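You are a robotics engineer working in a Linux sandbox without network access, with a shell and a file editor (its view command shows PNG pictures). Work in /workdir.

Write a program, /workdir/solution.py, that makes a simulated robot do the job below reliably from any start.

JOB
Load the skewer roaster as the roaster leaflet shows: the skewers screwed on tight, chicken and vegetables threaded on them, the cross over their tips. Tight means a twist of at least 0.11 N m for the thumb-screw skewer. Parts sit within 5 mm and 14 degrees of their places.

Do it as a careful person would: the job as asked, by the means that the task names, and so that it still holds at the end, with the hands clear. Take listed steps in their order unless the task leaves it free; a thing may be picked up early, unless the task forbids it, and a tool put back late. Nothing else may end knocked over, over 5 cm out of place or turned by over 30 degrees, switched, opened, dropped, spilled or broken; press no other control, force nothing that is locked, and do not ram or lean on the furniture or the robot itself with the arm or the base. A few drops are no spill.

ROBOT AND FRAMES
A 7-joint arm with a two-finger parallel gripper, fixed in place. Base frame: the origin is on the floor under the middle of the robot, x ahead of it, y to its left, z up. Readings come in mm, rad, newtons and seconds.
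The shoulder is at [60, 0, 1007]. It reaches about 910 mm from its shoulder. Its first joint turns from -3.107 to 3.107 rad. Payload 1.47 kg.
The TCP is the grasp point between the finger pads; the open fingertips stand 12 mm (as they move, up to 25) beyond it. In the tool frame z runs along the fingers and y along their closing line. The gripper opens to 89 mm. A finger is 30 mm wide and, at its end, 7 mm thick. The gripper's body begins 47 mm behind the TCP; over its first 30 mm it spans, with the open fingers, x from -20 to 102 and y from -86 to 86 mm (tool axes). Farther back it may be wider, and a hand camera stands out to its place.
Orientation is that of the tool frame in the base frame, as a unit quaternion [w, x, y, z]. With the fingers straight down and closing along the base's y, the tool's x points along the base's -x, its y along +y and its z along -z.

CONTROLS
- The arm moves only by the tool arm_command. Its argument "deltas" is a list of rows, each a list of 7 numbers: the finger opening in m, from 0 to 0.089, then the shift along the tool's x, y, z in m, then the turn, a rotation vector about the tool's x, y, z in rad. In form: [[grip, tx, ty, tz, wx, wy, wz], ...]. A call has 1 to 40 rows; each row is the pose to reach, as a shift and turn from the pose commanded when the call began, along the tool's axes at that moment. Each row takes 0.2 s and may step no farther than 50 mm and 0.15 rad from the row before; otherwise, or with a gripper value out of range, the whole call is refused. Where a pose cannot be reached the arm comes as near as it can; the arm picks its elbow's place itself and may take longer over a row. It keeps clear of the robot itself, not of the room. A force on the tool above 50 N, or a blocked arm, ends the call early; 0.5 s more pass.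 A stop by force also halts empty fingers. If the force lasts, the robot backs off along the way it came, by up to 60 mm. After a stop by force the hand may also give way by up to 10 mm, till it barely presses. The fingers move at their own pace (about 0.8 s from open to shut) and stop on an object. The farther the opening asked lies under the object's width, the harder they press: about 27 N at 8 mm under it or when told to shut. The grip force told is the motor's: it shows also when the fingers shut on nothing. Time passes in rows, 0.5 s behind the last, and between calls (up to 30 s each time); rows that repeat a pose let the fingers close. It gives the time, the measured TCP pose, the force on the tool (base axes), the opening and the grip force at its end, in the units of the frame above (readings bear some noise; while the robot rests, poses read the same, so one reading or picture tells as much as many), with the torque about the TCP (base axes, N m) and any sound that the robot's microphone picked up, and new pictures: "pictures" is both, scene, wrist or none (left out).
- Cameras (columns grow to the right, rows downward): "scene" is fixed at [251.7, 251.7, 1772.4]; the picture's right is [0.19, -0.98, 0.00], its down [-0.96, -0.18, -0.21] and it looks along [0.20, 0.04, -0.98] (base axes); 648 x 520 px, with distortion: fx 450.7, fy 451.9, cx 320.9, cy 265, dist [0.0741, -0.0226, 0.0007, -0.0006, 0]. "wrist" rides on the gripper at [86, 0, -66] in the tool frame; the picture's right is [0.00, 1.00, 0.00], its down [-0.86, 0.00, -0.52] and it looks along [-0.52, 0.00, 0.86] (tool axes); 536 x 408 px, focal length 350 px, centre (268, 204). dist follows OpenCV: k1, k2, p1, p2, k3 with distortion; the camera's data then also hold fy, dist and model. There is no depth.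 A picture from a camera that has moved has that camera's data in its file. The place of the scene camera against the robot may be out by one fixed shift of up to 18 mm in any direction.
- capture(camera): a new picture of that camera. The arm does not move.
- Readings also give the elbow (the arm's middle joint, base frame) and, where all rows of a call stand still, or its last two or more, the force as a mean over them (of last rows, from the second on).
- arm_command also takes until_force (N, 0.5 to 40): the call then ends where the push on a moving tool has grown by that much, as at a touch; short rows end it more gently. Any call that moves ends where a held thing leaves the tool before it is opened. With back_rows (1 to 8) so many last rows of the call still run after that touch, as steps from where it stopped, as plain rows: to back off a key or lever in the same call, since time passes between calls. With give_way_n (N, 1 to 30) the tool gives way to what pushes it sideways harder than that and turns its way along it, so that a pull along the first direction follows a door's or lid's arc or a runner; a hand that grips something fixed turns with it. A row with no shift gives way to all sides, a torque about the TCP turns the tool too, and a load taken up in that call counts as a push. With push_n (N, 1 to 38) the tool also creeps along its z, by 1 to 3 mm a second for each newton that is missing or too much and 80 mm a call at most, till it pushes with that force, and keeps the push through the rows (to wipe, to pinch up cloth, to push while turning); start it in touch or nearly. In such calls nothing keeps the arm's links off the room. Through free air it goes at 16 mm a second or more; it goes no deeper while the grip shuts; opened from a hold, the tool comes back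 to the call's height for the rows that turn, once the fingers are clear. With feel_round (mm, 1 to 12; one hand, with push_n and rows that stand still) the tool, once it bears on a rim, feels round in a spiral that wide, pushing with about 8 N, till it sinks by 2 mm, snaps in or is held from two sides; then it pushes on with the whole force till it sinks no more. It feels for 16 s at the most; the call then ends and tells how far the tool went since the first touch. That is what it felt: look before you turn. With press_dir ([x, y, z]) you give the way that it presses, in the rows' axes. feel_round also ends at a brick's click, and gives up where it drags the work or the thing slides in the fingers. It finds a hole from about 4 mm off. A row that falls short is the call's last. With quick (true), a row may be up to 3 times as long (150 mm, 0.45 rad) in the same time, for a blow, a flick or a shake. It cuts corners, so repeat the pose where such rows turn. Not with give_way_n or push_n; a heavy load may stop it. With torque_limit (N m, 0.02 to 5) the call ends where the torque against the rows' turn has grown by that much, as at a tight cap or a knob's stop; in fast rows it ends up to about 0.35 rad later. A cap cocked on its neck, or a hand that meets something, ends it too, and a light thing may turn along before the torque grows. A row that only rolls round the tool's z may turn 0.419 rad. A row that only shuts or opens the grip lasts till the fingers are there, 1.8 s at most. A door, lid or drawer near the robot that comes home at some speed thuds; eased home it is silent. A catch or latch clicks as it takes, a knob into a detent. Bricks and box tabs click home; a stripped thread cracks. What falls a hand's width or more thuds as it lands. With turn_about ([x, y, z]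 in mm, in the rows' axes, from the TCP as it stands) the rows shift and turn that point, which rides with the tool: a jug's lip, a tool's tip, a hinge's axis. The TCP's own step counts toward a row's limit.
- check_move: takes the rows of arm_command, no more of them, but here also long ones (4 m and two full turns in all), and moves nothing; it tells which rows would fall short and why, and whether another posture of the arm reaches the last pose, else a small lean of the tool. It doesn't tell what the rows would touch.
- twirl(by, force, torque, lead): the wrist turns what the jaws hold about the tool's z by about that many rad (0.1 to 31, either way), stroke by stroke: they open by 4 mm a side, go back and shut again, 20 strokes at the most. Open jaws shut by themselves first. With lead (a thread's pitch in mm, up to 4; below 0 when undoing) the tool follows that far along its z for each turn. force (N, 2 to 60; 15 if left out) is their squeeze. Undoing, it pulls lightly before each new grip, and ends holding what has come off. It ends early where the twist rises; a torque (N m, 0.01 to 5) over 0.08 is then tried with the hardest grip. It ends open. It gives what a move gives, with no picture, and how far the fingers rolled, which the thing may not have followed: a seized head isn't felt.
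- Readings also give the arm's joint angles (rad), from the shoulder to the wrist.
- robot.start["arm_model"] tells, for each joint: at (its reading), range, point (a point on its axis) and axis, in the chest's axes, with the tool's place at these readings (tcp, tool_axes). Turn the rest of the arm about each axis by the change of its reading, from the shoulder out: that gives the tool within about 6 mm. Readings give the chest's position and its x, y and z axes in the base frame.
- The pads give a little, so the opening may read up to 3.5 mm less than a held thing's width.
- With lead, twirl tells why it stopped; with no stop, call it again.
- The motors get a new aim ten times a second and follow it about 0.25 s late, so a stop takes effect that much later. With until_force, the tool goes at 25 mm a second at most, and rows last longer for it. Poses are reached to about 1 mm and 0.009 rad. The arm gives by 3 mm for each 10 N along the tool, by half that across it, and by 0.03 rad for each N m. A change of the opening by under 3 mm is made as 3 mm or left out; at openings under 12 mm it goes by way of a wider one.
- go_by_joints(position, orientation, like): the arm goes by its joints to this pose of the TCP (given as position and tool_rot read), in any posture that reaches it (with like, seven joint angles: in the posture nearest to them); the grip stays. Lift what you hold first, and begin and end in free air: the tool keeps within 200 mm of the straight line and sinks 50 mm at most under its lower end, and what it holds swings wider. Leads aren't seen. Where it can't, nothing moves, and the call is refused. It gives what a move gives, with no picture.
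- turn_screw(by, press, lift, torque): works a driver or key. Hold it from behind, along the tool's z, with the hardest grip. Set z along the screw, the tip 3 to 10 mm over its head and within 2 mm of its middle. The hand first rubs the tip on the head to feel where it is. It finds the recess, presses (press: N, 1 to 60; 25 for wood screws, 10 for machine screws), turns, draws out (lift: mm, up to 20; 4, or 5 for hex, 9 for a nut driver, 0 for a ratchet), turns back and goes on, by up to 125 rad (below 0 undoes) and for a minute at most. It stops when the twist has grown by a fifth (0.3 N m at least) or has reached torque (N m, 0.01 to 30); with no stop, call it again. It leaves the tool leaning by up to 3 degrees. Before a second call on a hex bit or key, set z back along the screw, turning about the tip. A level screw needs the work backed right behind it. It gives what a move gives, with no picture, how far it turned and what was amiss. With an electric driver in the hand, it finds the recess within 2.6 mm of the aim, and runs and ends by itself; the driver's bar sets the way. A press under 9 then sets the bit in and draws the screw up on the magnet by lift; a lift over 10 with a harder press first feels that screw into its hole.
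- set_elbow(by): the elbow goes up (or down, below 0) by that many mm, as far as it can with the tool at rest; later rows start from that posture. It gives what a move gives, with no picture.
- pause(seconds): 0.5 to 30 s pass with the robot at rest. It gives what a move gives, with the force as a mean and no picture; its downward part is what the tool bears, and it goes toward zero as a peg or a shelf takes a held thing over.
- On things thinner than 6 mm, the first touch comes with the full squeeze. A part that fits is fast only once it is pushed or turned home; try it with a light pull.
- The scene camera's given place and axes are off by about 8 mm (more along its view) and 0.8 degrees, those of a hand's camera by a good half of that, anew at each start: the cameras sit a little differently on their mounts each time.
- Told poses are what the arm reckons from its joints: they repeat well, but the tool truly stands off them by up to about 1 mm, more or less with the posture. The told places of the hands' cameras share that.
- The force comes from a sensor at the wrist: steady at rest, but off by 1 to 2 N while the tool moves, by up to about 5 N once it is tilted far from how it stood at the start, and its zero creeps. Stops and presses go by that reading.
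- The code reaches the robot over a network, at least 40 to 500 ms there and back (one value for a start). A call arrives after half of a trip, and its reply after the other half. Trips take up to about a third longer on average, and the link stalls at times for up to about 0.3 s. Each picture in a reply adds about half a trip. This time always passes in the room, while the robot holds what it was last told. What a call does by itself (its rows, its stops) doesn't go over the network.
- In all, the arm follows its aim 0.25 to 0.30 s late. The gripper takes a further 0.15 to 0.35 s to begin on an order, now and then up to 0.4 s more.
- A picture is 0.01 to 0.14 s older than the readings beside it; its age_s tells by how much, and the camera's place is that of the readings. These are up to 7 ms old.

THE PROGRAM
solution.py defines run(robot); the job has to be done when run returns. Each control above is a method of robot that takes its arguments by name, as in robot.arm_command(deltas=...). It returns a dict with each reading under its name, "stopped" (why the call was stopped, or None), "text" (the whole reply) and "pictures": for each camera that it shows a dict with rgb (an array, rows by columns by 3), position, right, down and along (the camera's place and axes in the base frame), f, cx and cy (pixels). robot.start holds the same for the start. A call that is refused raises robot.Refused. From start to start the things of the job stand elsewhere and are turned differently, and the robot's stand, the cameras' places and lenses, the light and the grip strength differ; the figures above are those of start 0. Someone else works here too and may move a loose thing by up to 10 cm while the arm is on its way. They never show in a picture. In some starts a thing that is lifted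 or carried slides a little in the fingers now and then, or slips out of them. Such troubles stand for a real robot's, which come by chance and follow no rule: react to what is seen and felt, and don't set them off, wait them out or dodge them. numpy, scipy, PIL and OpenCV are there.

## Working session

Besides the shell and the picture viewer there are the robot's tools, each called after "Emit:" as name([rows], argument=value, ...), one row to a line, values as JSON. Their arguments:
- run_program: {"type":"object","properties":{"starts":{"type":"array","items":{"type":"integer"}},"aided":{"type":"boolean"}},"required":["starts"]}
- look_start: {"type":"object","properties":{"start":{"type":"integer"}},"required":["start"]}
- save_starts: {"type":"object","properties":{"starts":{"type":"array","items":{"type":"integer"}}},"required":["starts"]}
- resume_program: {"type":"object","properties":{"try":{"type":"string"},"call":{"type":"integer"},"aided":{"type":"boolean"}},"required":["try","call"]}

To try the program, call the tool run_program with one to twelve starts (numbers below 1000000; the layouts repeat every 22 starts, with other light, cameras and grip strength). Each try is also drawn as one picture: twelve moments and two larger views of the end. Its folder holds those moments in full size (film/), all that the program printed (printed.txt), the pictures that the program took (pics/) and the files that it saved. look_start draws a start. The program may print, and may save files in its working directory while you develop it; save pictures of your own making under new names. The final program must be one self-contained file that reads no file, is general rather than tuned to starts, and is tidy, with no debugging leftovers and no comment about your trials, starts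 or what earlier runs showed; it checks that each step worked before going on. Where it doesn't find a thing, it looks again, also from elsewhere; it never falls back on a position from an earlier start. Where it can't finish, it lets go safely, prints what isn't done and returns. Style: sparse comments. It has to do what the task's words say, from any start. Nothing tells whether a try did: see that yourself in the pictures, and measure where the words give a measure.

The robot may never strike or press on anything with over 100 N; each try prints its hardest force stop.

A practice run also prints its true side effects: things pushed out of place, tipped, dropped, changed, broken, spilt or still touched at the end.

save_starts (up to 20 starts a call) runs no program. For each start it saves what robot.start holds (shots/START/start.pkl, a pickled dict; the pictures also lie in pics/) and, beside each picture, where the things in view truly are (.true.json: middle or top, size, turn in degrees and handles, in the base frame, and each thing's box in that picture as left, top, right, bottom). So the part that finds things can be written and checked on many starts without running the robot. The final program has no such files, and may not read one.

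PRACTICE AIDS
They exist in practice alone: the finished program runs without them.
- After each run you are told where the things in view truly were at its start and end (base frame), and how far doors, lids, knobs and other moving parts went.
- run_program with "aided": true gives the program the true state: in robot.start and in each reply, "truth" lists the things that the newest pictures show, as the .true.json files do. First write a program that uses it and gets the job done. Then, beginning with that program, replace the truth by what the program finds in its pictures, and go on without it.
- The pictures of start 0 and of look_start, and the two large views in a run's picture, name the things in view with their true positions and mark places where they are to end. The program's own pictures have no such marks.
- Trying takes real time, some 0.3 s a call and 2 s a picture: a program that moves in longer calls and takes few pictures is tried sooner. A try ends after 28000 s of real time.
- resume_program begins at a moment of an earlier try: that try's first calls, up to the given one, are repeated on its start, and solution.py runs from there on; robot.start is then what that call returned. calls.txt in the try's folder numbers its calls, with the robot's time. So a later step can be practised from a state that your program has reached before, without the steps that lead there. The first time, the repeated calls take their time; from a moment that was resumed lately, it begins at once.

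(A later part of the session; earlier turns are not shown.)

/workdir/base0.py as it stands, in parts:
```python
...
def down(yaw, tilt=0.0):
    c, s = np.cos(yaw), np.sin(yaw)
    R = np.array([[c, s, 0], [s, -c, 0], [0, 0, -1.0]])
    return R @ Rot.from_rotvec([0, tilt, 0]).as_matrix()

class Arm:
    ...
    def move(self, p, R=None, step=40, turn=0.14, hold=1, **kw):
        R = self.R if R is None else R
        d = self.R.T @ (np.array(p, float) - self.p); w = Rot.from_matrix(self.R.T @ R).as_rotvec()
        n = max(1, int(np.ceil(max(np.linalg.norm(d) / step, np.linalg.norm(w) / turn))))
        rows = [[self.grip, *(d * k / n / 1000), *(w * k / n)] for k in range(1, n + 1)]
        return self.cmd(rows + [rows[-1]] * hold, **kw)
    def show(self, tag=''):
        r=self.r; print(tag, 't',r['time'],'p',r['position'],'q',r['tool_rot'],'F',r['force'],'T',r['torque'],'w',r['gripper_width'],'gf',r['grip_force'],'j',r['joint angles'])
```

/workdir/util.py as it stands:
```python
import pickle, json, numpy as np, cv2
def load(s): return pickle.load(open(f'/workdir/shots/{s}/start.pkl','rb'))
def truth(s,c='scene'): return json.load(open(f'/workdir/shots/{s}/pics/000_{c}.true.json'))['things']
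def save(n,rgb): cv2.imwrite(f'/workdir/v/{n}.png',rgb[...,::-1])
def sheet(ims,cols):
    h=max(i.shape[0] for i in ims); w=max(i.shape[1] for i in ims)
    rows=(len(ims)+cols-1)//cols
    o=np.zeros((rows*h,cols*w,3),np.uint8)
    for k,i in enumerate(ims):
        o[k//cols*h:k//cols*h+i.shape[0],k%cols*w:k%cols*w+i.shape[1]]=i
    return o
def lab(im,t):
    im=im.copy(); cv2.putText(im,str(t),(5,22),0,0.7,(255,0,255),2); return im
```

```bash
cd /workdir; ls -R runs/003_start0 | head -50; cat runs/003_start0/calls.txt | cut -c1-200; grep -v "name" runs/003_start0/printed.txt | cut -c1-250; python3 -c "
from util import *
L=pickle.load(open('runs/003_start0/log.pkl','rb'))
ims=[l['pictures']['wrist']['rgb'] for l in L]
save('a',sheet([cv2.resize(i,None,fx=1.6,fy=1.6,interpolation=cv2.INTER_CUBIC) for i in ims[:4]],2))
save('b',sheet([cv2.resize(i,None,fx=1.6,fy=1.6,interpolation=cv2.INTER_CUBIC) for i in ims[4:]],2))
"
```

```text
runs/003_start0:
calls.txt
film
film.png
log.pkl
pics
printed.txt
solution.py

runs/003_start0/film:
00_0s.png
01_0s.png
02_6s.png
03_6s.png
04_11s.png
05_11s.png
06_18s.png
07_18s.png
08_22s.png
09_22s.png
10_22s.png
11_22s.png

runs/003_start0/pics:
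000_scene.json
000_scene.png
000_wrist.json
000_wrist.png
002_wrist.json
002_wrist.png
003_wrist.json
003_wrist.png
005_wrist.json
005_wrist.png
006_wrist.json
006_wrist.png
007_wrist.json
007_wrist.png
009_wrist.json
009_wrist.png
011_wrist.json
011_wrist.png
014_scene.json
014_scene.png
014_wrist.json
014_wrist.png
1 3.0 s arm_command
2 4.6 s arm_command
3 6.1 s arm_command
4 7.7 s arm_command
5 9.8 s arm_command
6 11.2 s arm_command
7 13.3 s arm_command
8 15.5 s arm_command
9 17.8 s arm_command
10 20.0 s arm_command
11 21.6 s arm_command
 t 4.6 p [476.1, 322.4, 941.0] q [0.0, 0.422, 0.907, -0.002] F [0.1, 0.2, -0.1] T [-0.03, 0.02, 0.0] w 88.7 gf 0.1 j [1.101, 0.236, -0.482, 1.852, 0.122, 1.086, -1.696]
time: 4.6
position: [476.1, 322.4, 941.0]
tool_rot: [0.0, 0.422, 0.907, -0.002]
force: [0.1, 0.2, -0.1]
torque: [-0.03, 0.02, 0.0]
gripper_width: 88.7
grip_force: 0.1
joint angles: [1.101, 0.236, -0.482, 1.852, 0.122, 1.086, -1.696]
elbow: [133.1, 90.8, 1281.0]
joints allow a turn about the tool's z of: [5.236, -1.396]
chest position: [-0.1, -0.1, 1007.0]
chest axes: [[1.0, 0.0, 0.0], [0.0, 1.0, 0.0], [0.0, 0.0, 1.0]]
 t 6.1 p [511.6, 279.4, 845.8] q [-0.002, 0.423, 0.906, 0.001] F [0.1, 0.4, 0.1] T [-0.07, 0.02, 0.0] w 88.7 gf 0.1 j [0.969, 0.38, -0.449, 1.955, 0.22, 0.852, -1.868]
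 t 7.7 p [543.0, 243.2, 850.9] q [-0.22, 0.411, 0.879, 0.103] F [-0.4, 0.0, -0.3] T [0.02, -0.04, -0.01] w 88.7 gf 0.1 j [0.557, 0.529, -0.321, 1.707, 0.644, 1.236, -2.32]
 t 9.8 p [615.9, 113.5, 1006.6] q [-0.005, 0.423, 0.906, 0.002] F [0.1, 0.1, 0.1] T [-0.02, 0.02, 0.0] w 88.7 gf 0.0 j [0.614, 0.356, -0.513, 1.513, 0.187, 1.325, -2.185]
 t 11.2 p [567.6, 106.2, 918.0] q [0.14, 0.417, 0.896, -0.064] F [0.1, -0.1, 0.0] T [0.02, 0.01, 0.0] w 88.7 gf 0.1 j [0.827, 0.155, -0.545, 2.077, -0.276, 0.824, -1.801]
 t 13.3 p [737.8, 181.7, 890.9] q [-0.001, 0.423, 0.906, 0.001] F [0.0, 0.0, 0.2] T [0.0, 0.01, 0.0] w 88.7 gf 0.0 j [0.387, 1.025, -0.326, 0.73, 0.283, 1.419, -2.101]
 t 17.8 p [392.5, 458.7, 855.9] q [-0.002, 0.423, 0.906, 0.0] F [0.0, -0.2, -0.2] T [0.04, 0.01, -0.01] w 88.7 gf 0.1 j [1.14, 0.447, -0.225, 1.787, 0.127, 0.922, -1.41]
 t 21.6 p [480.5, 270.5, 949.5] q [0.192, -0.171, 0.966, 0.032] F [0.3, 0.3, 0.2] T [-0.03, 0.07, -0.01] w 88.7 gf 0.1 j [0.852, -0.106, -0.255, 2.346, -0.244, 0.529, -2.71]
```

View /workdir/v/a.png

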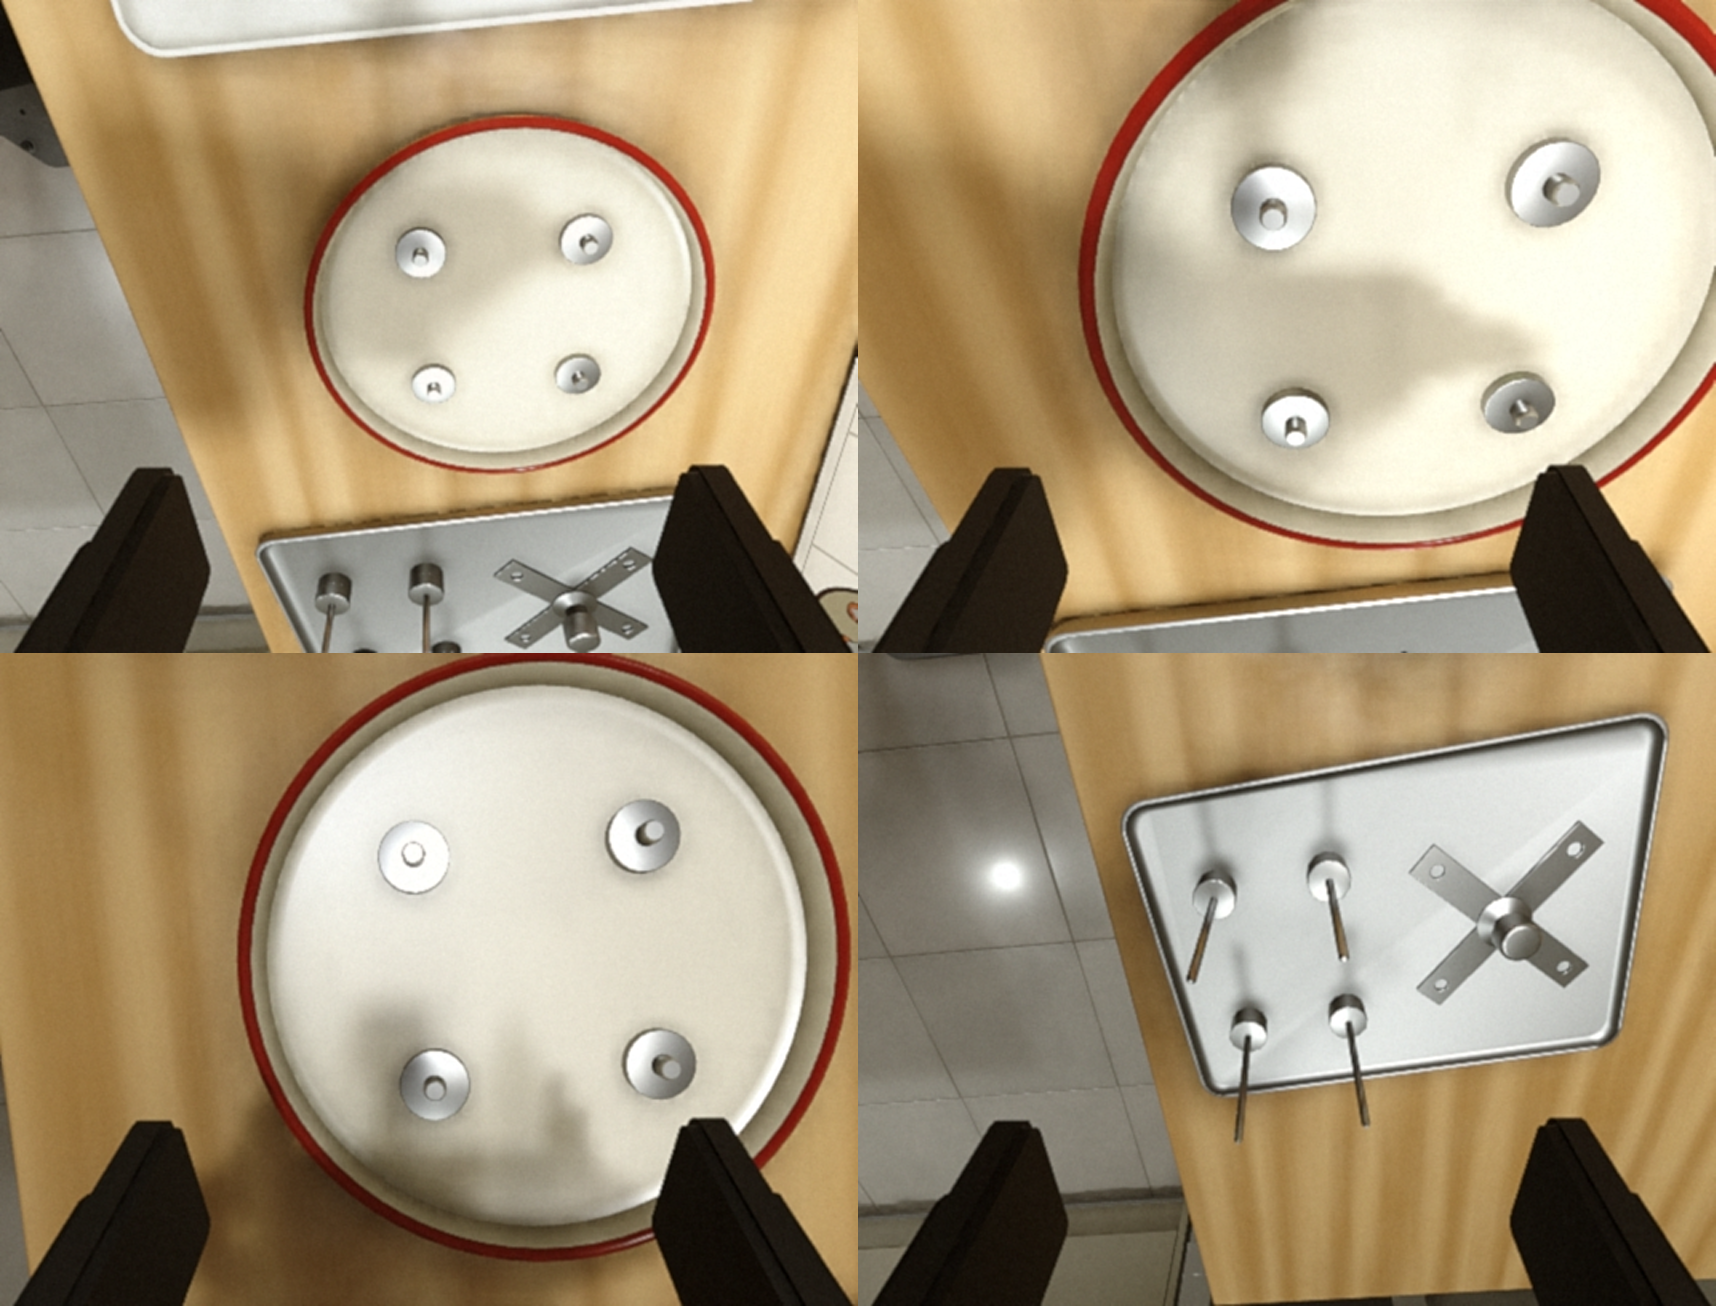

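View /workdir/v/b.png

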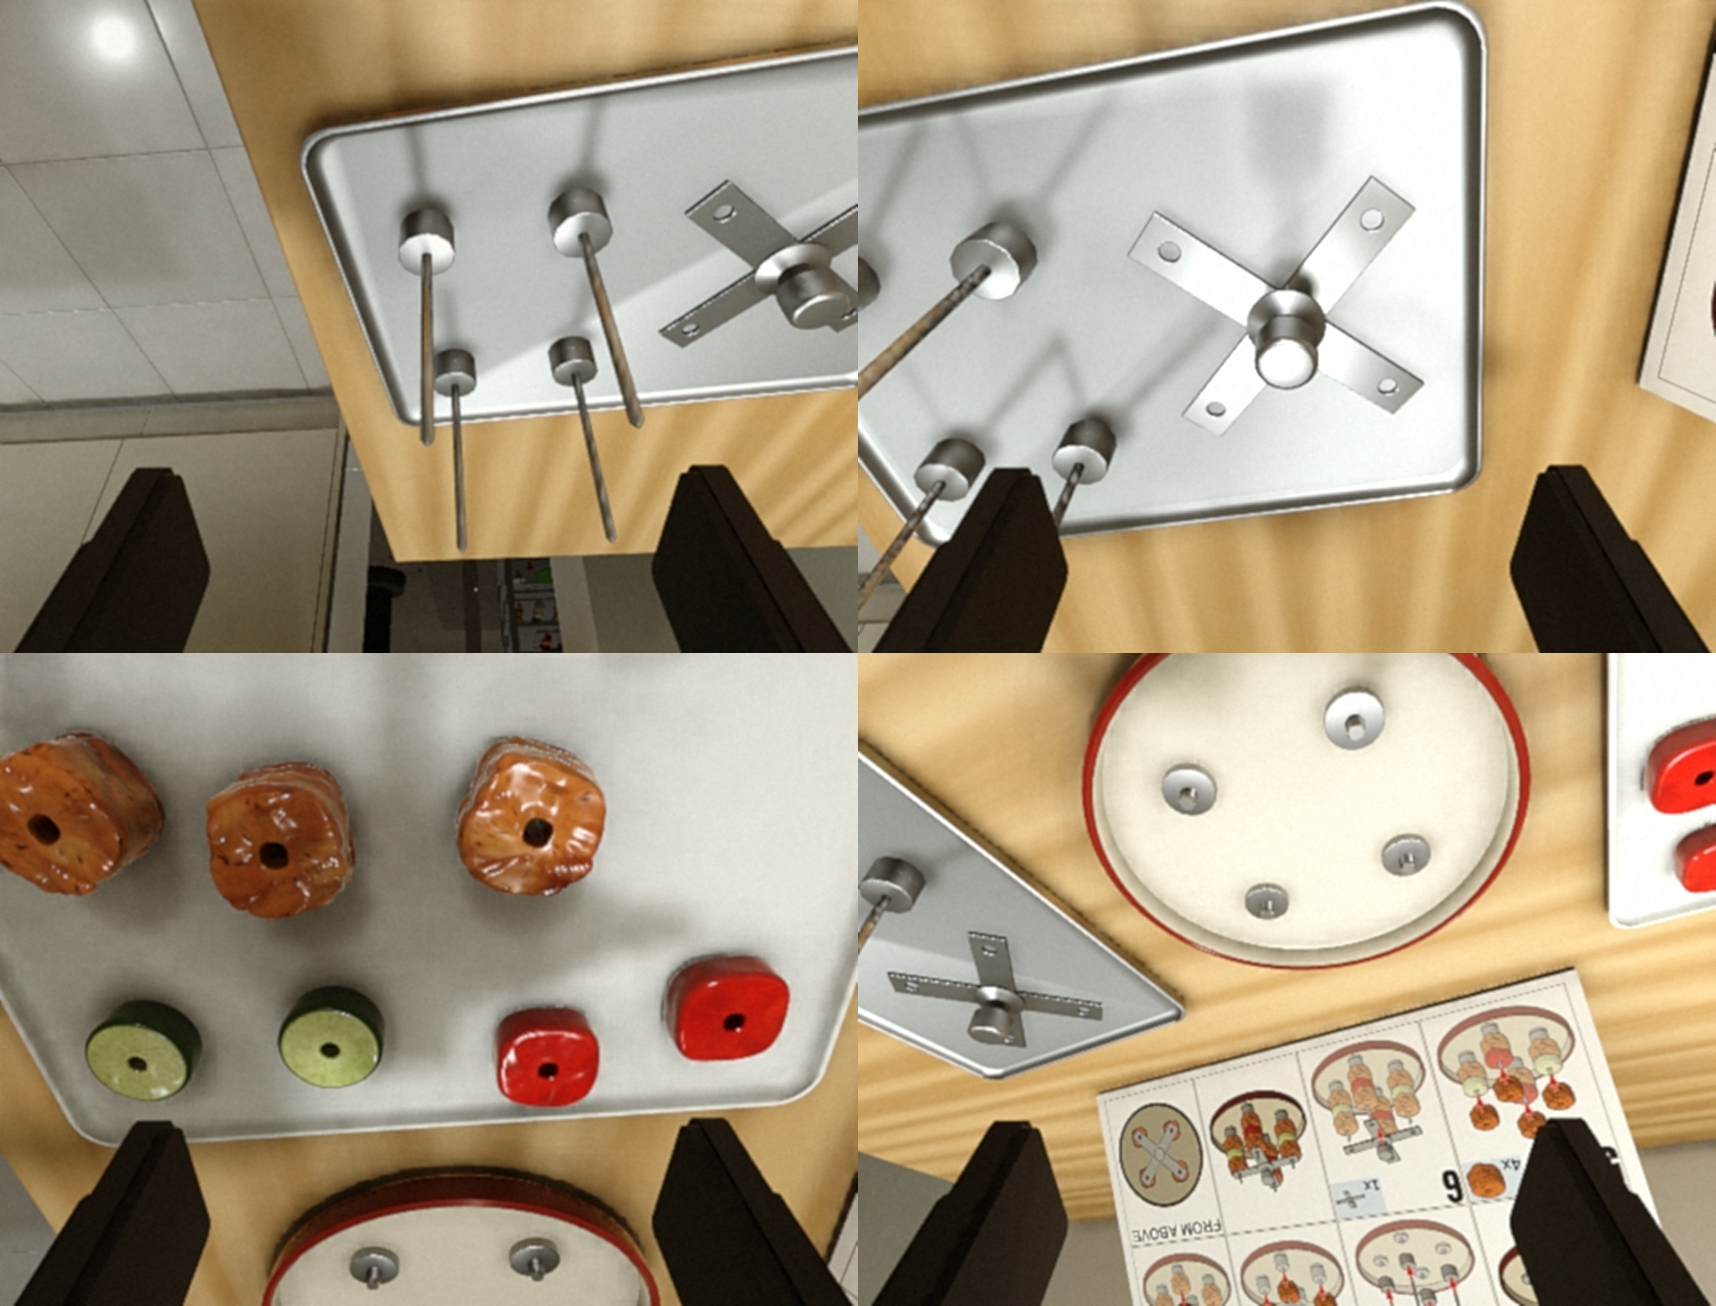

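```bash
cd /workdir; cat > geo.py <<'E'
import numpy as np, cv2
def proj(c,P):
    P=np.asarray(P,float)-c['position']; z=P@c['along']; x=P@c['right']/z; y=P@c['down']/z
    if 'dist' in c:
        k1,k2,p1,p2,k3=c['dist']; r=x*x+y*y; g=1+r*(k1+r*(k2+r*k3))
        x,y=x*g+2*p1*x*y+p2*(r+2*x*x), y*g+p1*(r+2*y*y)+2*p2*x*y
    return np.stack([c['cx']+c['f']*x,c['cy']+c.get('fy',c['f'])*y],-1)
def ray(c,uv):
    return c['along']+c['right']*(uv[0]-c['cx'])/c['f']+c['down']*(uv[1]-c['cy'])/c['f']
def tri(obs):
    A=np.zeros((3,3));b=np.zeros(3)
    for c,uv in obs:
        d=ray(c,uv);d/=np.linalg.norm(d);M=np.eye(3)-np.outer(d,d);A+=M;b+=M@c['position']
    return np.linalg.solve(A,b)
def atz(c,uv,z):
    d=ray(c,uv); return c['position']+d*(z-c['position'][2])/d[2]
E
python3 -c "
from util import *; from geo import *
L=pickle.load(open('runs/003_start0/log.pkl','rb'))
C=[l['pictures']['wrist'] for l in L]
f=lambda x,y,k:((x-(k%2)*858+.5)/1.6-.5,(y-(k//2)*653+.5)/1.6-.5)
for a,b,c in [((420,252),(1273,207),(413,856)),((586,238),(1553,183),(643,835)),((433,383),(1295,418),(434,1083)),((577,373),(1518,403),(659,1063))]:
    print(tri([(C[0],f(*a,0)),(C[1],f(*b,1)),(C[2],f(*c,2))]))
print('stud top',tri([(C[1],f(1272,218,1)),(C[2],f(413,854,2))]),tri([(C[1],f(1565,192,1)),(C[2],f(651,830,2))]))
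print('leaflet foot',atz(C[7],f(1097,1095,3),740),atz(C[7],f(1575,970,3),740))
for p in [(1168,251),(1372,219),(1387,386),(1215,408)]: print('hole',atz(C[5],f(*p,1),747))
"
cat base0.py > solution.py; cat >> solution.py <<'E'
def run(robot):
    a = Arm(robot)
    def look(target, yaw, dist, tilt=0.0):
        R = down(yaw, tilt)
        p = np.array(target) - R @ (np.array([86,0,-66]) + dist*np.array([-0.516,0,0.856]))
        a.move(p, R, pictures='wrist'); a.show(); a.log.append(a.r)
    a.move([400,300,1050], down(np.radians(180)))
    y=np.radians(220)
    look([650,400,860], y, 330,-0.5)
    look([710,340,900], y, 210,-0.5)
    look([710,340,820], y, 210,-0.4)
    look([590,470,900], y, 210,-0.5)
    pickle.dump(a.log, open('log.pkl','wb'))
E
```

```text
[488.70464061 299.55087081 749.72662336]
[546.47747697 357.76184043 749.85300589]
[546.53149735 241.75765519 749.83632727]
[604.1581436  299.8517504  750.16240421]
stud top [489.10345003 299.20216172 756.54607581] [546.59445063 357.90565407 757.67947868]
leaflet foot [932.80114149 232.26153833 740.        ] [604.62189097 528.1014281  740.        ]
hole [703.36652321 147.04621437 747.        ]
hole [757.16512441 210.03450626 747.        ]
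hole [819.99664648 156.07173791 747.        ]
hole [766.18440944  93.53536815 747.        ]
```

Emit:
run_program(starts=[0])

```text
start 0: the program ran to its end; ended at 10 s after 5 calls; force stops 0; side effects: none; picture: runs/004_start0/film.png
truly, at the start (base frame, mm): spiced chicken chunk middle [354.0, 585.0, 758.0], turned -64.0 degrees; spiced chicken chunk middle [513.0, 624.0, 754.0], turned -115.0 degrees; red pepper chunk middle [486.0, 508.0, 752.0], turned -45.0 degrees; spiced chicken chunk middle [199.0, 541.0, 754.0], turned 166.0 degrees; spiced chicken chunk middle [384.0, 511.0, 758.0], turned 20.0 degrees; courgette round middle [387.0, 409.0, 752.0], turned -25.0 degrees; spiced chicken chunk middle [291.0, 559.0, 758.0], turned 75.0 degrees; spiced chicken chunk middle [334.0, 462.0, 758.0], turned 45.0 degrees; courgette round middle [338.0, 359.0, 752.0], turned -5.0 degrees; spiced chicken chunk middle [232.0, 465.0, 758.0], turned 30.0 degrees; spiced chicken chunk middle [285.0, 429.0, 758.0], turned -19.0 degrees; red pepper chunk middle [453.0, 452.0, 752.0], turned 130.0 degrees; top cross middle [758.0, 157.0, 761.0], turned -41.0 degrees; thumb-screw skewer middle [608.0, 58.0, 800.0], turned -41.0 degrees; thumb-screw skewer middle [684.0, -7.0, 800.0], turned -41.0 degrees; thumb-screw skewer middle [652.0, 109.0, 800.0], turned -41.0 degrees
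truly, at the end (base frame, mm): spiced chicken chunk middle [354.0, 585.0, 758.0], turned -64.0 degrees; spiced chicken chunk middle [513.0, 624.0, 754.0], turned -115.0 degrees; red pepper chunk middle [486.0, 508.0, 752.0], turned -45.0 degrees; spiced chicken chunk middle [199.0, 541.0, 754.0], turned 166.0 degrees; spiced chicken chunk middle [384.0, 511.0, 758.0], turned 20.0 degrees; courgette round middle [387.0, 409.0, 752.0], turned -25.0 degrees; spiced chicken chunk middle [291.0, 559.0, 758.0], turned 75.0 degrees; spiced chicken chunk middle [334.0, 462.0, 758.0], turned 45.0 degrees; courgette round middle [338.0, 359.0, 752.0], turned -5.0 degrees; spiced chicken chunk middle [232.0, 465.0, 758.0], turned 30.0 degrees; spiced chicken chunk middle [285.0, 429.0, 758.0], turned -19.0 degrees; red pepper chunk middle [453.0, 452.0, 752.0], turned 130.0 degrees; top cross middle [758.0, 157.0, 761.0], turned -41.0 degrees; thumb-screw skewer middle [608.0, 58.0, 800.0], turned -41.0 degrees; thumb-screw skewer middle [684.0, -7.0, 800.0], turned -41.0 degrees; thumb-screw skewer middle [652.0, 109.0, 800.0], turned -41.0 degrees
 t 5.1 p [513.1, 286.3, 1009.1] q [0.232, -0.332, 0.91, 0.082] F [0.1, 0.7, 0.0] T [-0.08, 0.03, -0.03] w 88.7 gf 0.1 j [1.745, -0.276, -1.152, 2.222, -0.347, 0.559, -3.047]
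 t 6.7 p [653.9, 292.6, 989.3] q [0.231, -0.332, 0.91, 0.086] F [0.2, 0.6, 0.0] T [-0.06, 0.04, -0.02] w 88.7 gf 0.0 j [2.599, -0.695, -1.915, 1.7, -0.784, 0.759, -2.944]
 t 8.0 p [660.0, 298.4, 915.6] q [0.19, -0.336, 0.92, 0.07] F [-0.1, 0.7, -0.1] T [-0.08, 0.01, -0.03] w 88.7 gf 0.1 j [2.693, -0.874, -1.96, 1.641, -0.969, 0.834, -2.862]
 t 9.8 p [533.8, 423.4, 989.9] q [0.232, -0.33, 0.911, 0.082] F [0.5, 0.6, 0.1] T [-0.08, 0.1, -0.01] w 88.7 gf 0.1 j [2.787, -0.632, -1.824, 1.815, -0.962, 0.799, -2.51]
```

```bash
cd /workdir; python3 -c "
from util import *
L=pickle.load(open('runs/004_start0/log.pkl','rb'))
ims=[l['pictures']['wrist']['rgb'][::-1,::-1] for l in L]
save('a',sheet([cv2.resize(i,None,fx=1.7,fy=1.7,interpolation=cv2.INTER_CUBIC) for i in ims[:4]],2))
"
```

```text
(no output)
```

View /workdir/v/a.png

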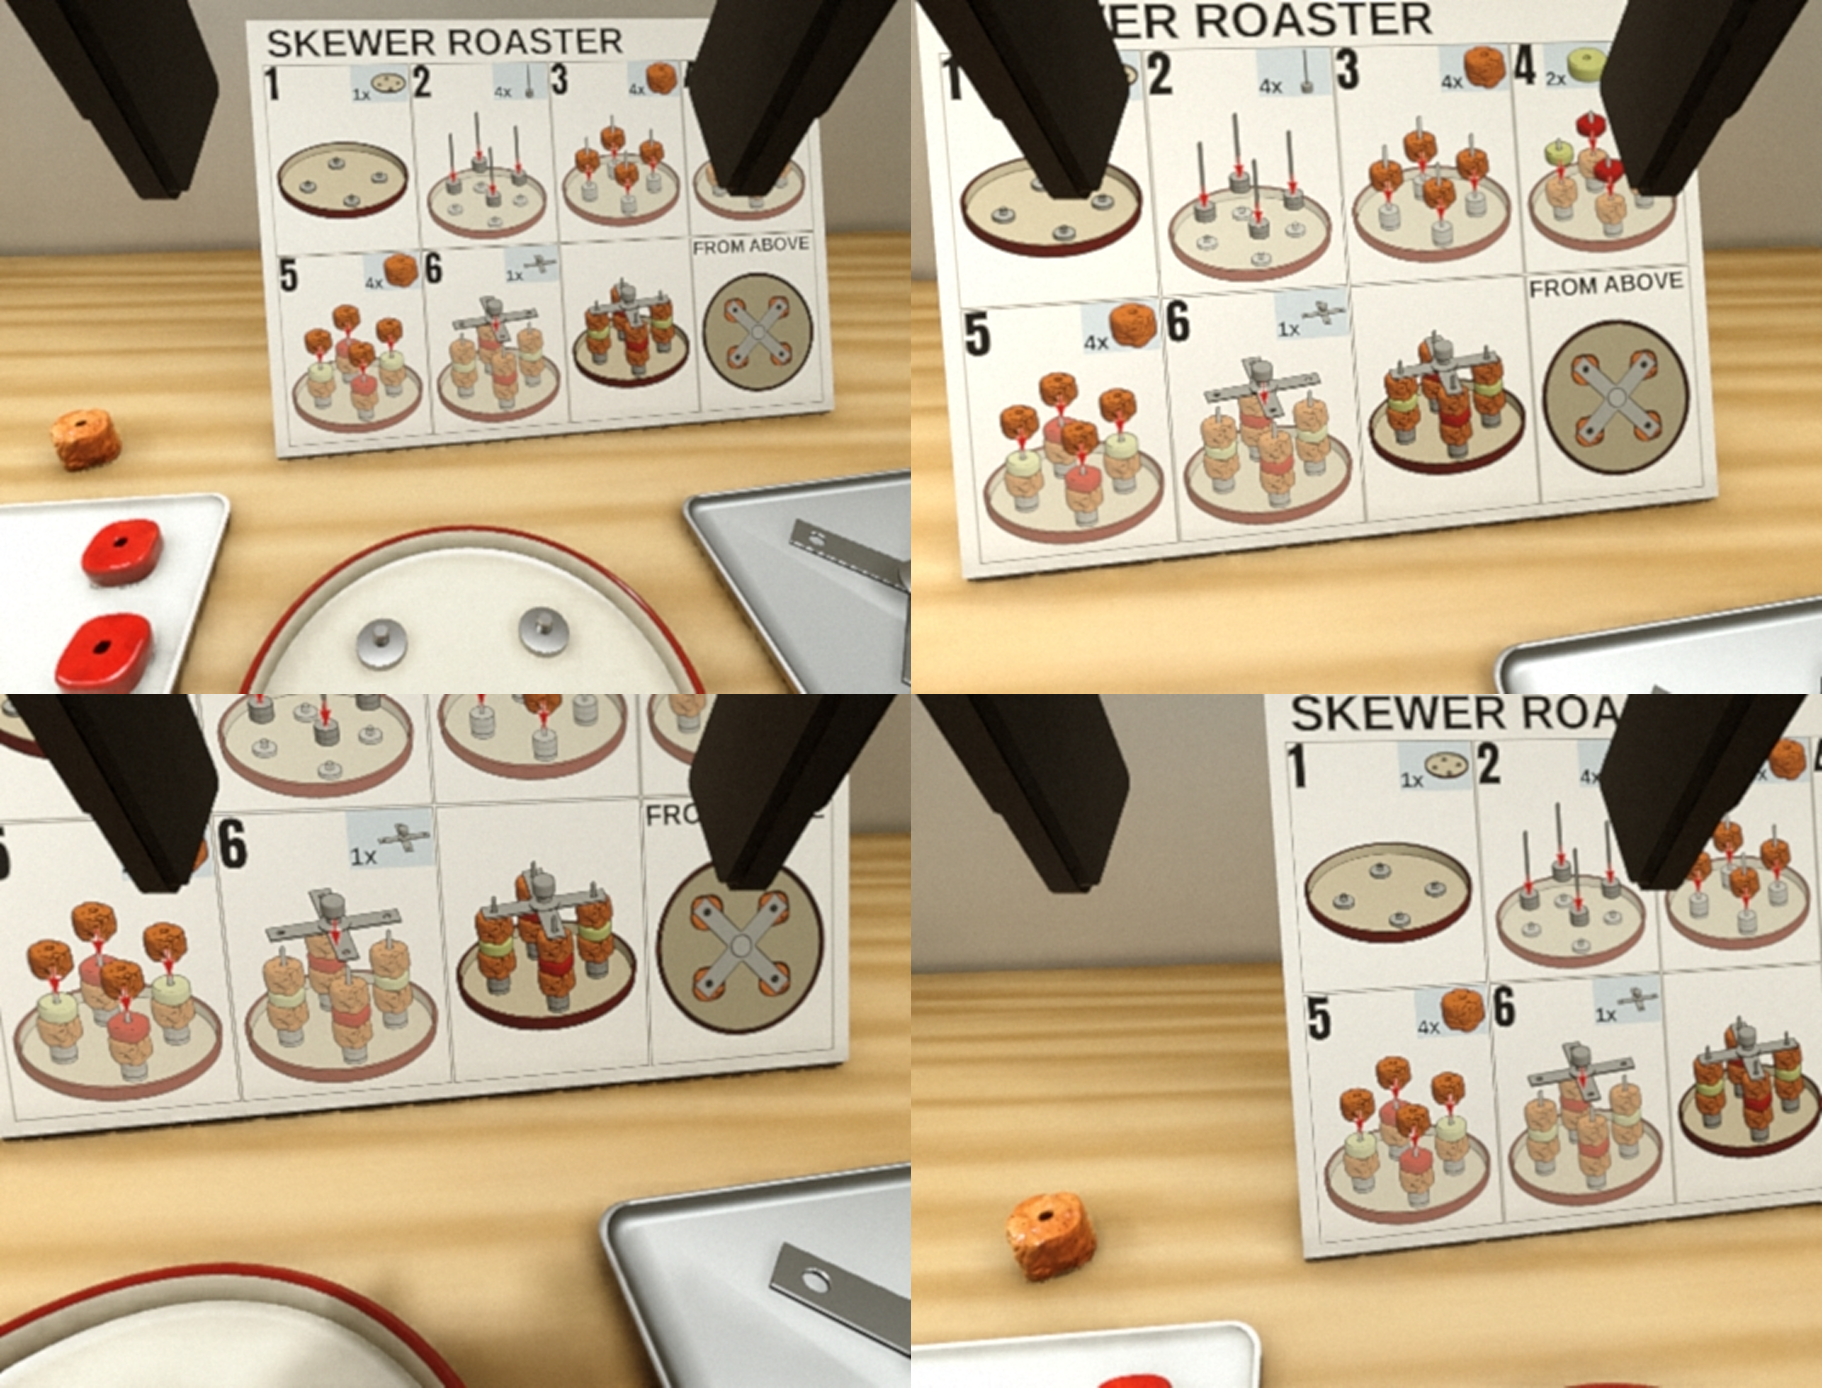

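```bash
cd /workdir; cat > t1.py <<'E'
from util import *; from geo import *
import time
def ortho(c, img, z, centre, half, res):
    g=np.arange(-half,half+res/2,res); X,Y=np.meshgrid(centre[0]+g,centre[1]+g)
    P=np.stack([X,Y,np.full_like(X,z)],-1); uv=proj(c,P).astype(np.float32)
    d=P-c['position']; front=(d@c['along'])>0.6*np.linalg.norm(d,axis=-1)
    h,w=img.shape[:2]; ok=front&(uv[...,0]>0)&(uv[...,0]<w-1)&(uv[...,1]>0)&(uv[...,1]<h-1)
    return cv2.remap(img,uv[...,0],uv[...,1],cv2.INTER_LINEAR),ok,X,Y
def find(c):
    im=c['rgb'].astype(np.float32); R,G,B=im[...,0],im[...,1],im[...,2]
    red=((R-G)-0.7*np.abs(G-B))/(R+40)
    o,ok,X,Y=ortho(c,red,758,(350,0),700,3.0); o=o*ok
    th=o-cv2.morphologyEx(o,cv2.MORPH_OPEN,cv2.getStructuringElement(cv2.MORPH_ELLIPSE,(7,7)))
    m=cv2.dilate(((th>0.1)&(o>0.12)).astype(np.float32),np.ones((3,3)))
    g=np.hypot(*np.mgrid[-40:41,-40:41])*3
    k=(abs(g-101)<2).astype(np.float32); k/=k.sum(); k2=((g>78)&(g<88)).astype(np.float32); k2/=k2.sum()
    s=cv2.filter2D(m,-1,k)-cv2.filter2D(m,-1,k2)
    i=np.unravel_index(s.argmax(),s.shape); s2=s.copy(); s2[np.hypot(X-X[i],Y-Y[i])<40]=0
    return X[i],Y[i],s[i],s2.max()
if __name__=='__main__':
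  for s in range(40):
    st=load(s); T=truth(s)
    r=find(st['pictures']['scene']); w=find(st['pictures']['wrist'])
    b=np.array(r[:2] if r[2]>w[2] else w[:2])
    pol=lambda P:(int(np.hypot(*(P-b))),int(np.degrees(np.arctan2(*(P-b)[::-1]))))
    cr=[t for t in T if 'cross' in t['name']]
    F=np.array([t['centre'][:2] for t in T if 'chunk' in t['name'] or 'round' in t['name']])
    D=np.linalg.norm(F[:,None]-F,axis=-1)+np.eye(len(F))*999
    print(s,np.round(r,2),np.round(w,2),'cross',[(pol(np.array(t['centre'][:2])),t['yaw']) for t in cr],'food',pol(F.mean(0)),np.linalg.norm(F-b,axis=1).max().round(),'mind',D.min().round(), [t['tilt'] for t in T if t['tilt']])
E
python3 t1.py
```

```text
0 [5.53e+02 2.93e+02 1.00e+00 2.10e-01] [5.56e+02 2.99e+02 6.60e-01 1.70e-01] cross [((246, -33), -41.0)] food (280, 134) 432.0 mind 59.0 []
1 [ 8.26e+02 -2.74e+02  2.20e-01  2.10e-01] [ 4.45e+02 -1.72e+02  1.00e+00  2.80e-01] cross [((260, -76), -94.0)] food (283, 84) 461.0 mind 55.0 []
2 [6.19e+02 2.42e+02 4.90e-01 3.60e-01] [6.13e+02 2.30e+02 1.00e+00 1.50e-01] cross [((252, -29), -47.0)] food (267, 133) 416.0 mind 64.0 []
3 [4.45e+02 2.81e+02 3.90e-01 2.60e-01] [4.36e+02 2.63e+02 9.10e-01 2.10e-01] cross [((266, -33), -49.0)] food (267, 134) 446.0 mind 59.0 []
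4 [ 4.81e+02 -1.72e+02  2.60e-01  2.20e-01] [ 4.51e+02 -1.63e+02  4.50e-01  2.10e-01] cross [((285, -82), 94.0)] food (268, 85) 438.0 mind 64.0 []
5 [3.91e+02 2.78e+02 1.00e+00 3.50e-01] [3.97e+02 3.14e+02 8.30e-01 2.90e-01] cross [((209, -24), 131.0)] food (292, 133) 449.0 mind 56.0 []
6 [5.53e+02 1.91e+02 1.00e+00 2.20e-01] [5.86e+02 1.94e+02 6.90e-01 2.20e-01] cross [((277, -28), 104.0)] food (253, 129) 412.0 mind 59.0 []
7 [5.05e+02 2.57e+02 5.30e-01 3.20e-01] [5.05e+02 2.69e+02 1.00e+00 2.70e-01] cross [((265, -33), -46.0)] food (285, 129) 430.0 mind 56.0 []
8 [4.72e+02 3.71e+02 1.00e+00 3.70e-01] [4.66e+02 3.74e+02 7.80e-01 1.90e-01] cross [((253, -36), -47.0)] food (278, 129) 455.0 mind 63.0 []
9 [6.46e+02 5.84e+02 3.20e-01 2.80e-01] [4.72e+02 3.71e+02 1.00e+00 2.10e-01] cross [((258, -31), -51.0)] food (270, 135) 425.0 mind 70.0 []
10 [5.74e+02 1.94e+02 1.00e+00 2.80e-01] [5.62e+02 2.03e+02 8.30e-01 2.00e-01] cross [((262, -33), -41.0)] food (275, 128) 427.0 mind 59.0 []
11 [4.33e+02 2.93e+02 1.00e+00 2.80e-01] [4.84e+02 3.05e+02 9.80e-01 2.30e-01] cross [((307, -27), -41.0)] food (259, 127) 438.0 mind 69.0 []
12 [5.08e+02 2.75e+02 1.00e+00 2.30e-01] [5.08e+02 2.69e+02 9.90e-01 1.50e-01] cross [((247, -32), -39.0)] food (280, 135) 426.0 mind 69.0 []
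13 [4.75e+02 2.30e+02 1.00e+00 2.70e-01] [4.72e+02 2.24e+02 1.00e+00 2.40e-01] cross [((215, -29), -167.0)] food (302, 129) 461.0 mind 67.0 []
14 [ 4.48e+02 -1.81e+02  6.70e-01  2.40e-01] [ 4.48e+02 -1.66e+02  3.50e-01  2.20e-01] cross [((243, -78), -94.0)] food (284, 85) 435.0 mind 68.0 []
15 [ 4.27e+02 -2.44e+02  1.00e+00  2.50e-01] [ 4.45e+02 -2.20e+02  3.80e-01  2.00e-01] cross [((251, -73), -95.0)] food (297, 82) 447.0 mind 60.0 []
16 [4.12e+02 2.87e+02 4.20e-01 2.10e-01] [4.33e+02 2.66e+02 1.00e+00 3.40e-01] cross [((262, -34), -45.0)] food (276, 129) 448.0 mind 69.0 []
17 [4.54e+02 2.84e+02 3.80e-01 2.80e-01] [4.30e+02 2.66e+02 1.00e+00 2.60e-01] cross [((282, -36), 145.0)] food (272, 131) 437.0 mind 68.0 []
18 [ 4.36e+02 -2.26e+02  1.00e+00  2.20e-01] [ 4.48e+02 -2.23e+02  4.30e-01  2.70e-01] cross [((248, -76), -92.0)] food (286, 83) 436.0 mind 68.0 []
19 [4.84e+02 3.83e+02 1.00e+00 2.80e-01] [4.42e+02 3.77e+02 5.80e-01 2.20e-01] cross [((233, -34), -44.0)] food (276, 139) 441.0 mind 68.0 []
20 [3.85e+02 3.11e+02 3.40e-01 2.00e-01] [4.03e+02 2.96e+02 1.00e+00 2.50e-01] cross [((253, -33), -42.0)] food (264, 131) 421.0 mind 65.0 []
21 [ 4.57e+02 -6.70e+01  6.60e-01  2.10e-01] [ 4.48e+02 -6.70e+01  7.10e-01  2.50e-01] cross [((272, -77), -87.0)] food (281, 85) 446.0 mind 65.0 []
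22 [5.20e+02 2.93e+02 1.00e+00 3.70e-01] [5.41e+02 2.96e+02 5.80e-01 1.80e-01] cross [((274, -29), -41.0)] food (258, 129) 406.0 mind 59.0 []
23 [ 4.66e+02 -1.72e+02  4.10e-01  2.10e-01] [ 4.48e+02 -1.63e+02  4.50e-01  3.40e-01] cross [((268, -77), -94.0)] food (273, 85) 452.0 mind 55.0 []
24 [6.1e+02 2.0e+02 9.3e-01 2.1e-01] [6.19e+02 2.30e+02 1.00e+00 2.00e-01] cross [((247, -30), -47.0)] food (272, 134) 420.0 mind 64.0 []
25 [4.27e+02 2.90e+02 1.00e+00 2.30e-01] [4.36e+02 2.57e+02 4.10e-01 1.30e-01] cross [((289, -37), -49.0)] food (241, 136) 417.0 mind 59.0 []
26 [ 4.57e+02 -1.60e+02  1.00e+00  2.40e-01] [ 4.42e+02 -1.63e+02  6.30e-01  1.80e-01] cross [((287, -83), 94.0)] food (264, 86) 433.0 mind 64.0 []
27 [3.97e+02 2.75e+02 5.80e-01 2.30e-01] [3.91e+02 3.02e+02 1.00e+00 1.70e-01] cross [((220, -29), 131.0)] food (275, 136) 432.0 mind 56.0 []
28 [5.71e+02 1.94e+02 7.50e-01 2.60e-01] [5.8e+02 2.0e+02 1.0e+00 1.9e-01] cross [((259, -33), 104.0)] food (265, 135) 431.0 mind 59.0 []
29 [5.14e+02 2.66e+02 1.00e+00 2.50e-01] [4.90e+02 2.75e+02 3.60e-01 2.50e-01] cross [((256, -34), -46.0)] food (293, 130) 437.0 mind 56.0 []
30 [4.63e+02 3.89e+02 5.00e-01 2.40e-01] [4.69e+02 3.65e+02 7.00e-01 2.50e-01] cross [((252, -34), -47.0)] food (280, 128) 459.0 mind 63.0 []
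31 [4.81e+02 3.65e+02 1.00e+00 3.30e-01] [4.75e+02 3.71e+02 1.00e+00 2.40e-01] cross [((255, -31), -51.0)] food (273, 136) 427.0 mind 70.0 []
32 [5.95e+02 1.94e+02 1.00e+00 1.90e-01] [5.65e+02 1.97e+02 3.70e-01 1.70e-01] cross [((245, -36), -41.0)] food (288, 131) 438.0 mind 59.0 []
33 [4.66e+02 3.02e+02 8.60e-01 2.90e-01] [4.78e+02 2.96e+02 7.40e-01 2.70e-01] cross [((283, -32), -41.0)] food (274, 134) 444.0 mind 69.0 []
34 [4.99e+02 2.57e+02 3.90e-01 3.30e-01] [5.08e+02 2.75e+02 1.00e+00 3.40e-01] cross [((247, -32), -39.0)] food (280, 135) 426.0 mind 69.0 []
35 [4.48e+02 2.09e+02 3.90e-01 2.10e-01] [4.69e+02 2.33e+02 1.00e+00 2.80e-01] cross [((222, -31), -167.0)] food (293, 130) 452.0 mind 67.0 []
36 [ 4.33e+02 -1.90e+02  1.00e+00  2.50e-01] [ 4.51e+02 -1.69e+02  8.80e-01  3.20e-01] cross [((238, -74), -94.0)] food (295, 82) 446.0 mind 68.0 []
37 [ 4.42e+02 -2.08e+02  1.00e+00  2.40e-01] [ 4.51e+02 -2.23e+02  8.80e-01  2.60e-01] cross [((283, -78), -95.0)] food (259, 84) 412.0 mind 60.0 []
38 [4.54e+02 2.54e+02 5.20e-01 2.30e-01] [4.36e+02 2.63e+02 9.90e-01 1.80e-01] cross [((257, -34), -45.0)] food (280, 129) 452.0 mind 69.0 []
39 [4.45e+02 2.60e+02 5.70e-01 2.20e-01] [4.48e+02 2.66e+02 1.00e+00 3.30e-01] cross [((268, -39), 145.0)] food (284, 134) 453.0 mind 68.0 []
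```

```bash
cd /workdir; { cat base0.py geo.py; sed -n '3,19p' t1.py; cat <<'E'
def run(robot):
    a = Arm(robot)
    def look(tag,target, yaw, dist, tilt=0.0):
        R = down(yaw, tilt)
        p = np.array(target) - R @ (np.array([86,0,-66]) + dist*np.array([-0.516,0,0.856]))
        go(tag,p,R)
    def go(tag,p,R):
        a.move(p, R, pictures='wrist',hold=2); a.r['tag']=tag; a.log.append(a.r)
    T=robot.start['truth']
    b=np.array([*find(robot.start['pictures']['wrist'])[:2],750])
    az=np.arctan2(b[1],b[0]-60); s=1 if robot.start['joint angles'][6]<0 else -1
    a.move([b[0],b[1],1000], down(az+s*2.0))
    look('base',b,az+s*1.8,230)
    look('base',b,az+s*1.5,330,0.45)
    look('base',b,az+s*0.6,190)
    look('base',b,az-s*0.6,230,0.4)
    look('base',b,az-s*1.7,230)
    look('base',b,az-s*1.2,260,-0.3)
    F=[np.array(t['centre']) for t in T if 'chunk' in t['name'] or 'round' in t['name']]
    fm=np.mean(F,0); u=fm-b; u[2]=0; u/=np.linalg.norm(u); back=np.arctan2(u[1],u[0])-np.pi/2
    a.move(a.p+[0,0,100])
    look('tools',b-250*u,back-np.pi/2,400,0.3)
    look('tools',b-250*u,back,400,0.2)
    look('tools',b-250*u,back+np.pi/2,360,0.0)
    for t in T:
        if 'skewer' in t['name']:
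            c=np.array(t['centre']); go('skewer',[c[0],c[1],900],down(back+1.2)); go('skewer',[c[0],c[1],900],down(back-0.3)); break
    for t in T:
        if 'cross' in t['name']:
            c=np.array(t['centre']); go('cross',[c[0],c[1],900],down(back-0.5)); go('cross',[c[0],c[1],880],down(back+1.0))
    a.move(a.p+[0,0,120])
    look('food',b+300*u,back+np.pi/2,420,0.45)
    look('food',b+300*u,back,420,0.3)
    far=max(F,key=lambda f:np.linalg.norm(f-b))
    for c in [far,F[2],F[5]]:
        go('piece',[c[0],c[1],850],down(back+1.0))
    for l in a.log: l.pop('text')
    pickle.dump((T,a.log), open('log.pkl','wb'))
E
} > solution.py
```

```text
(no output)
```

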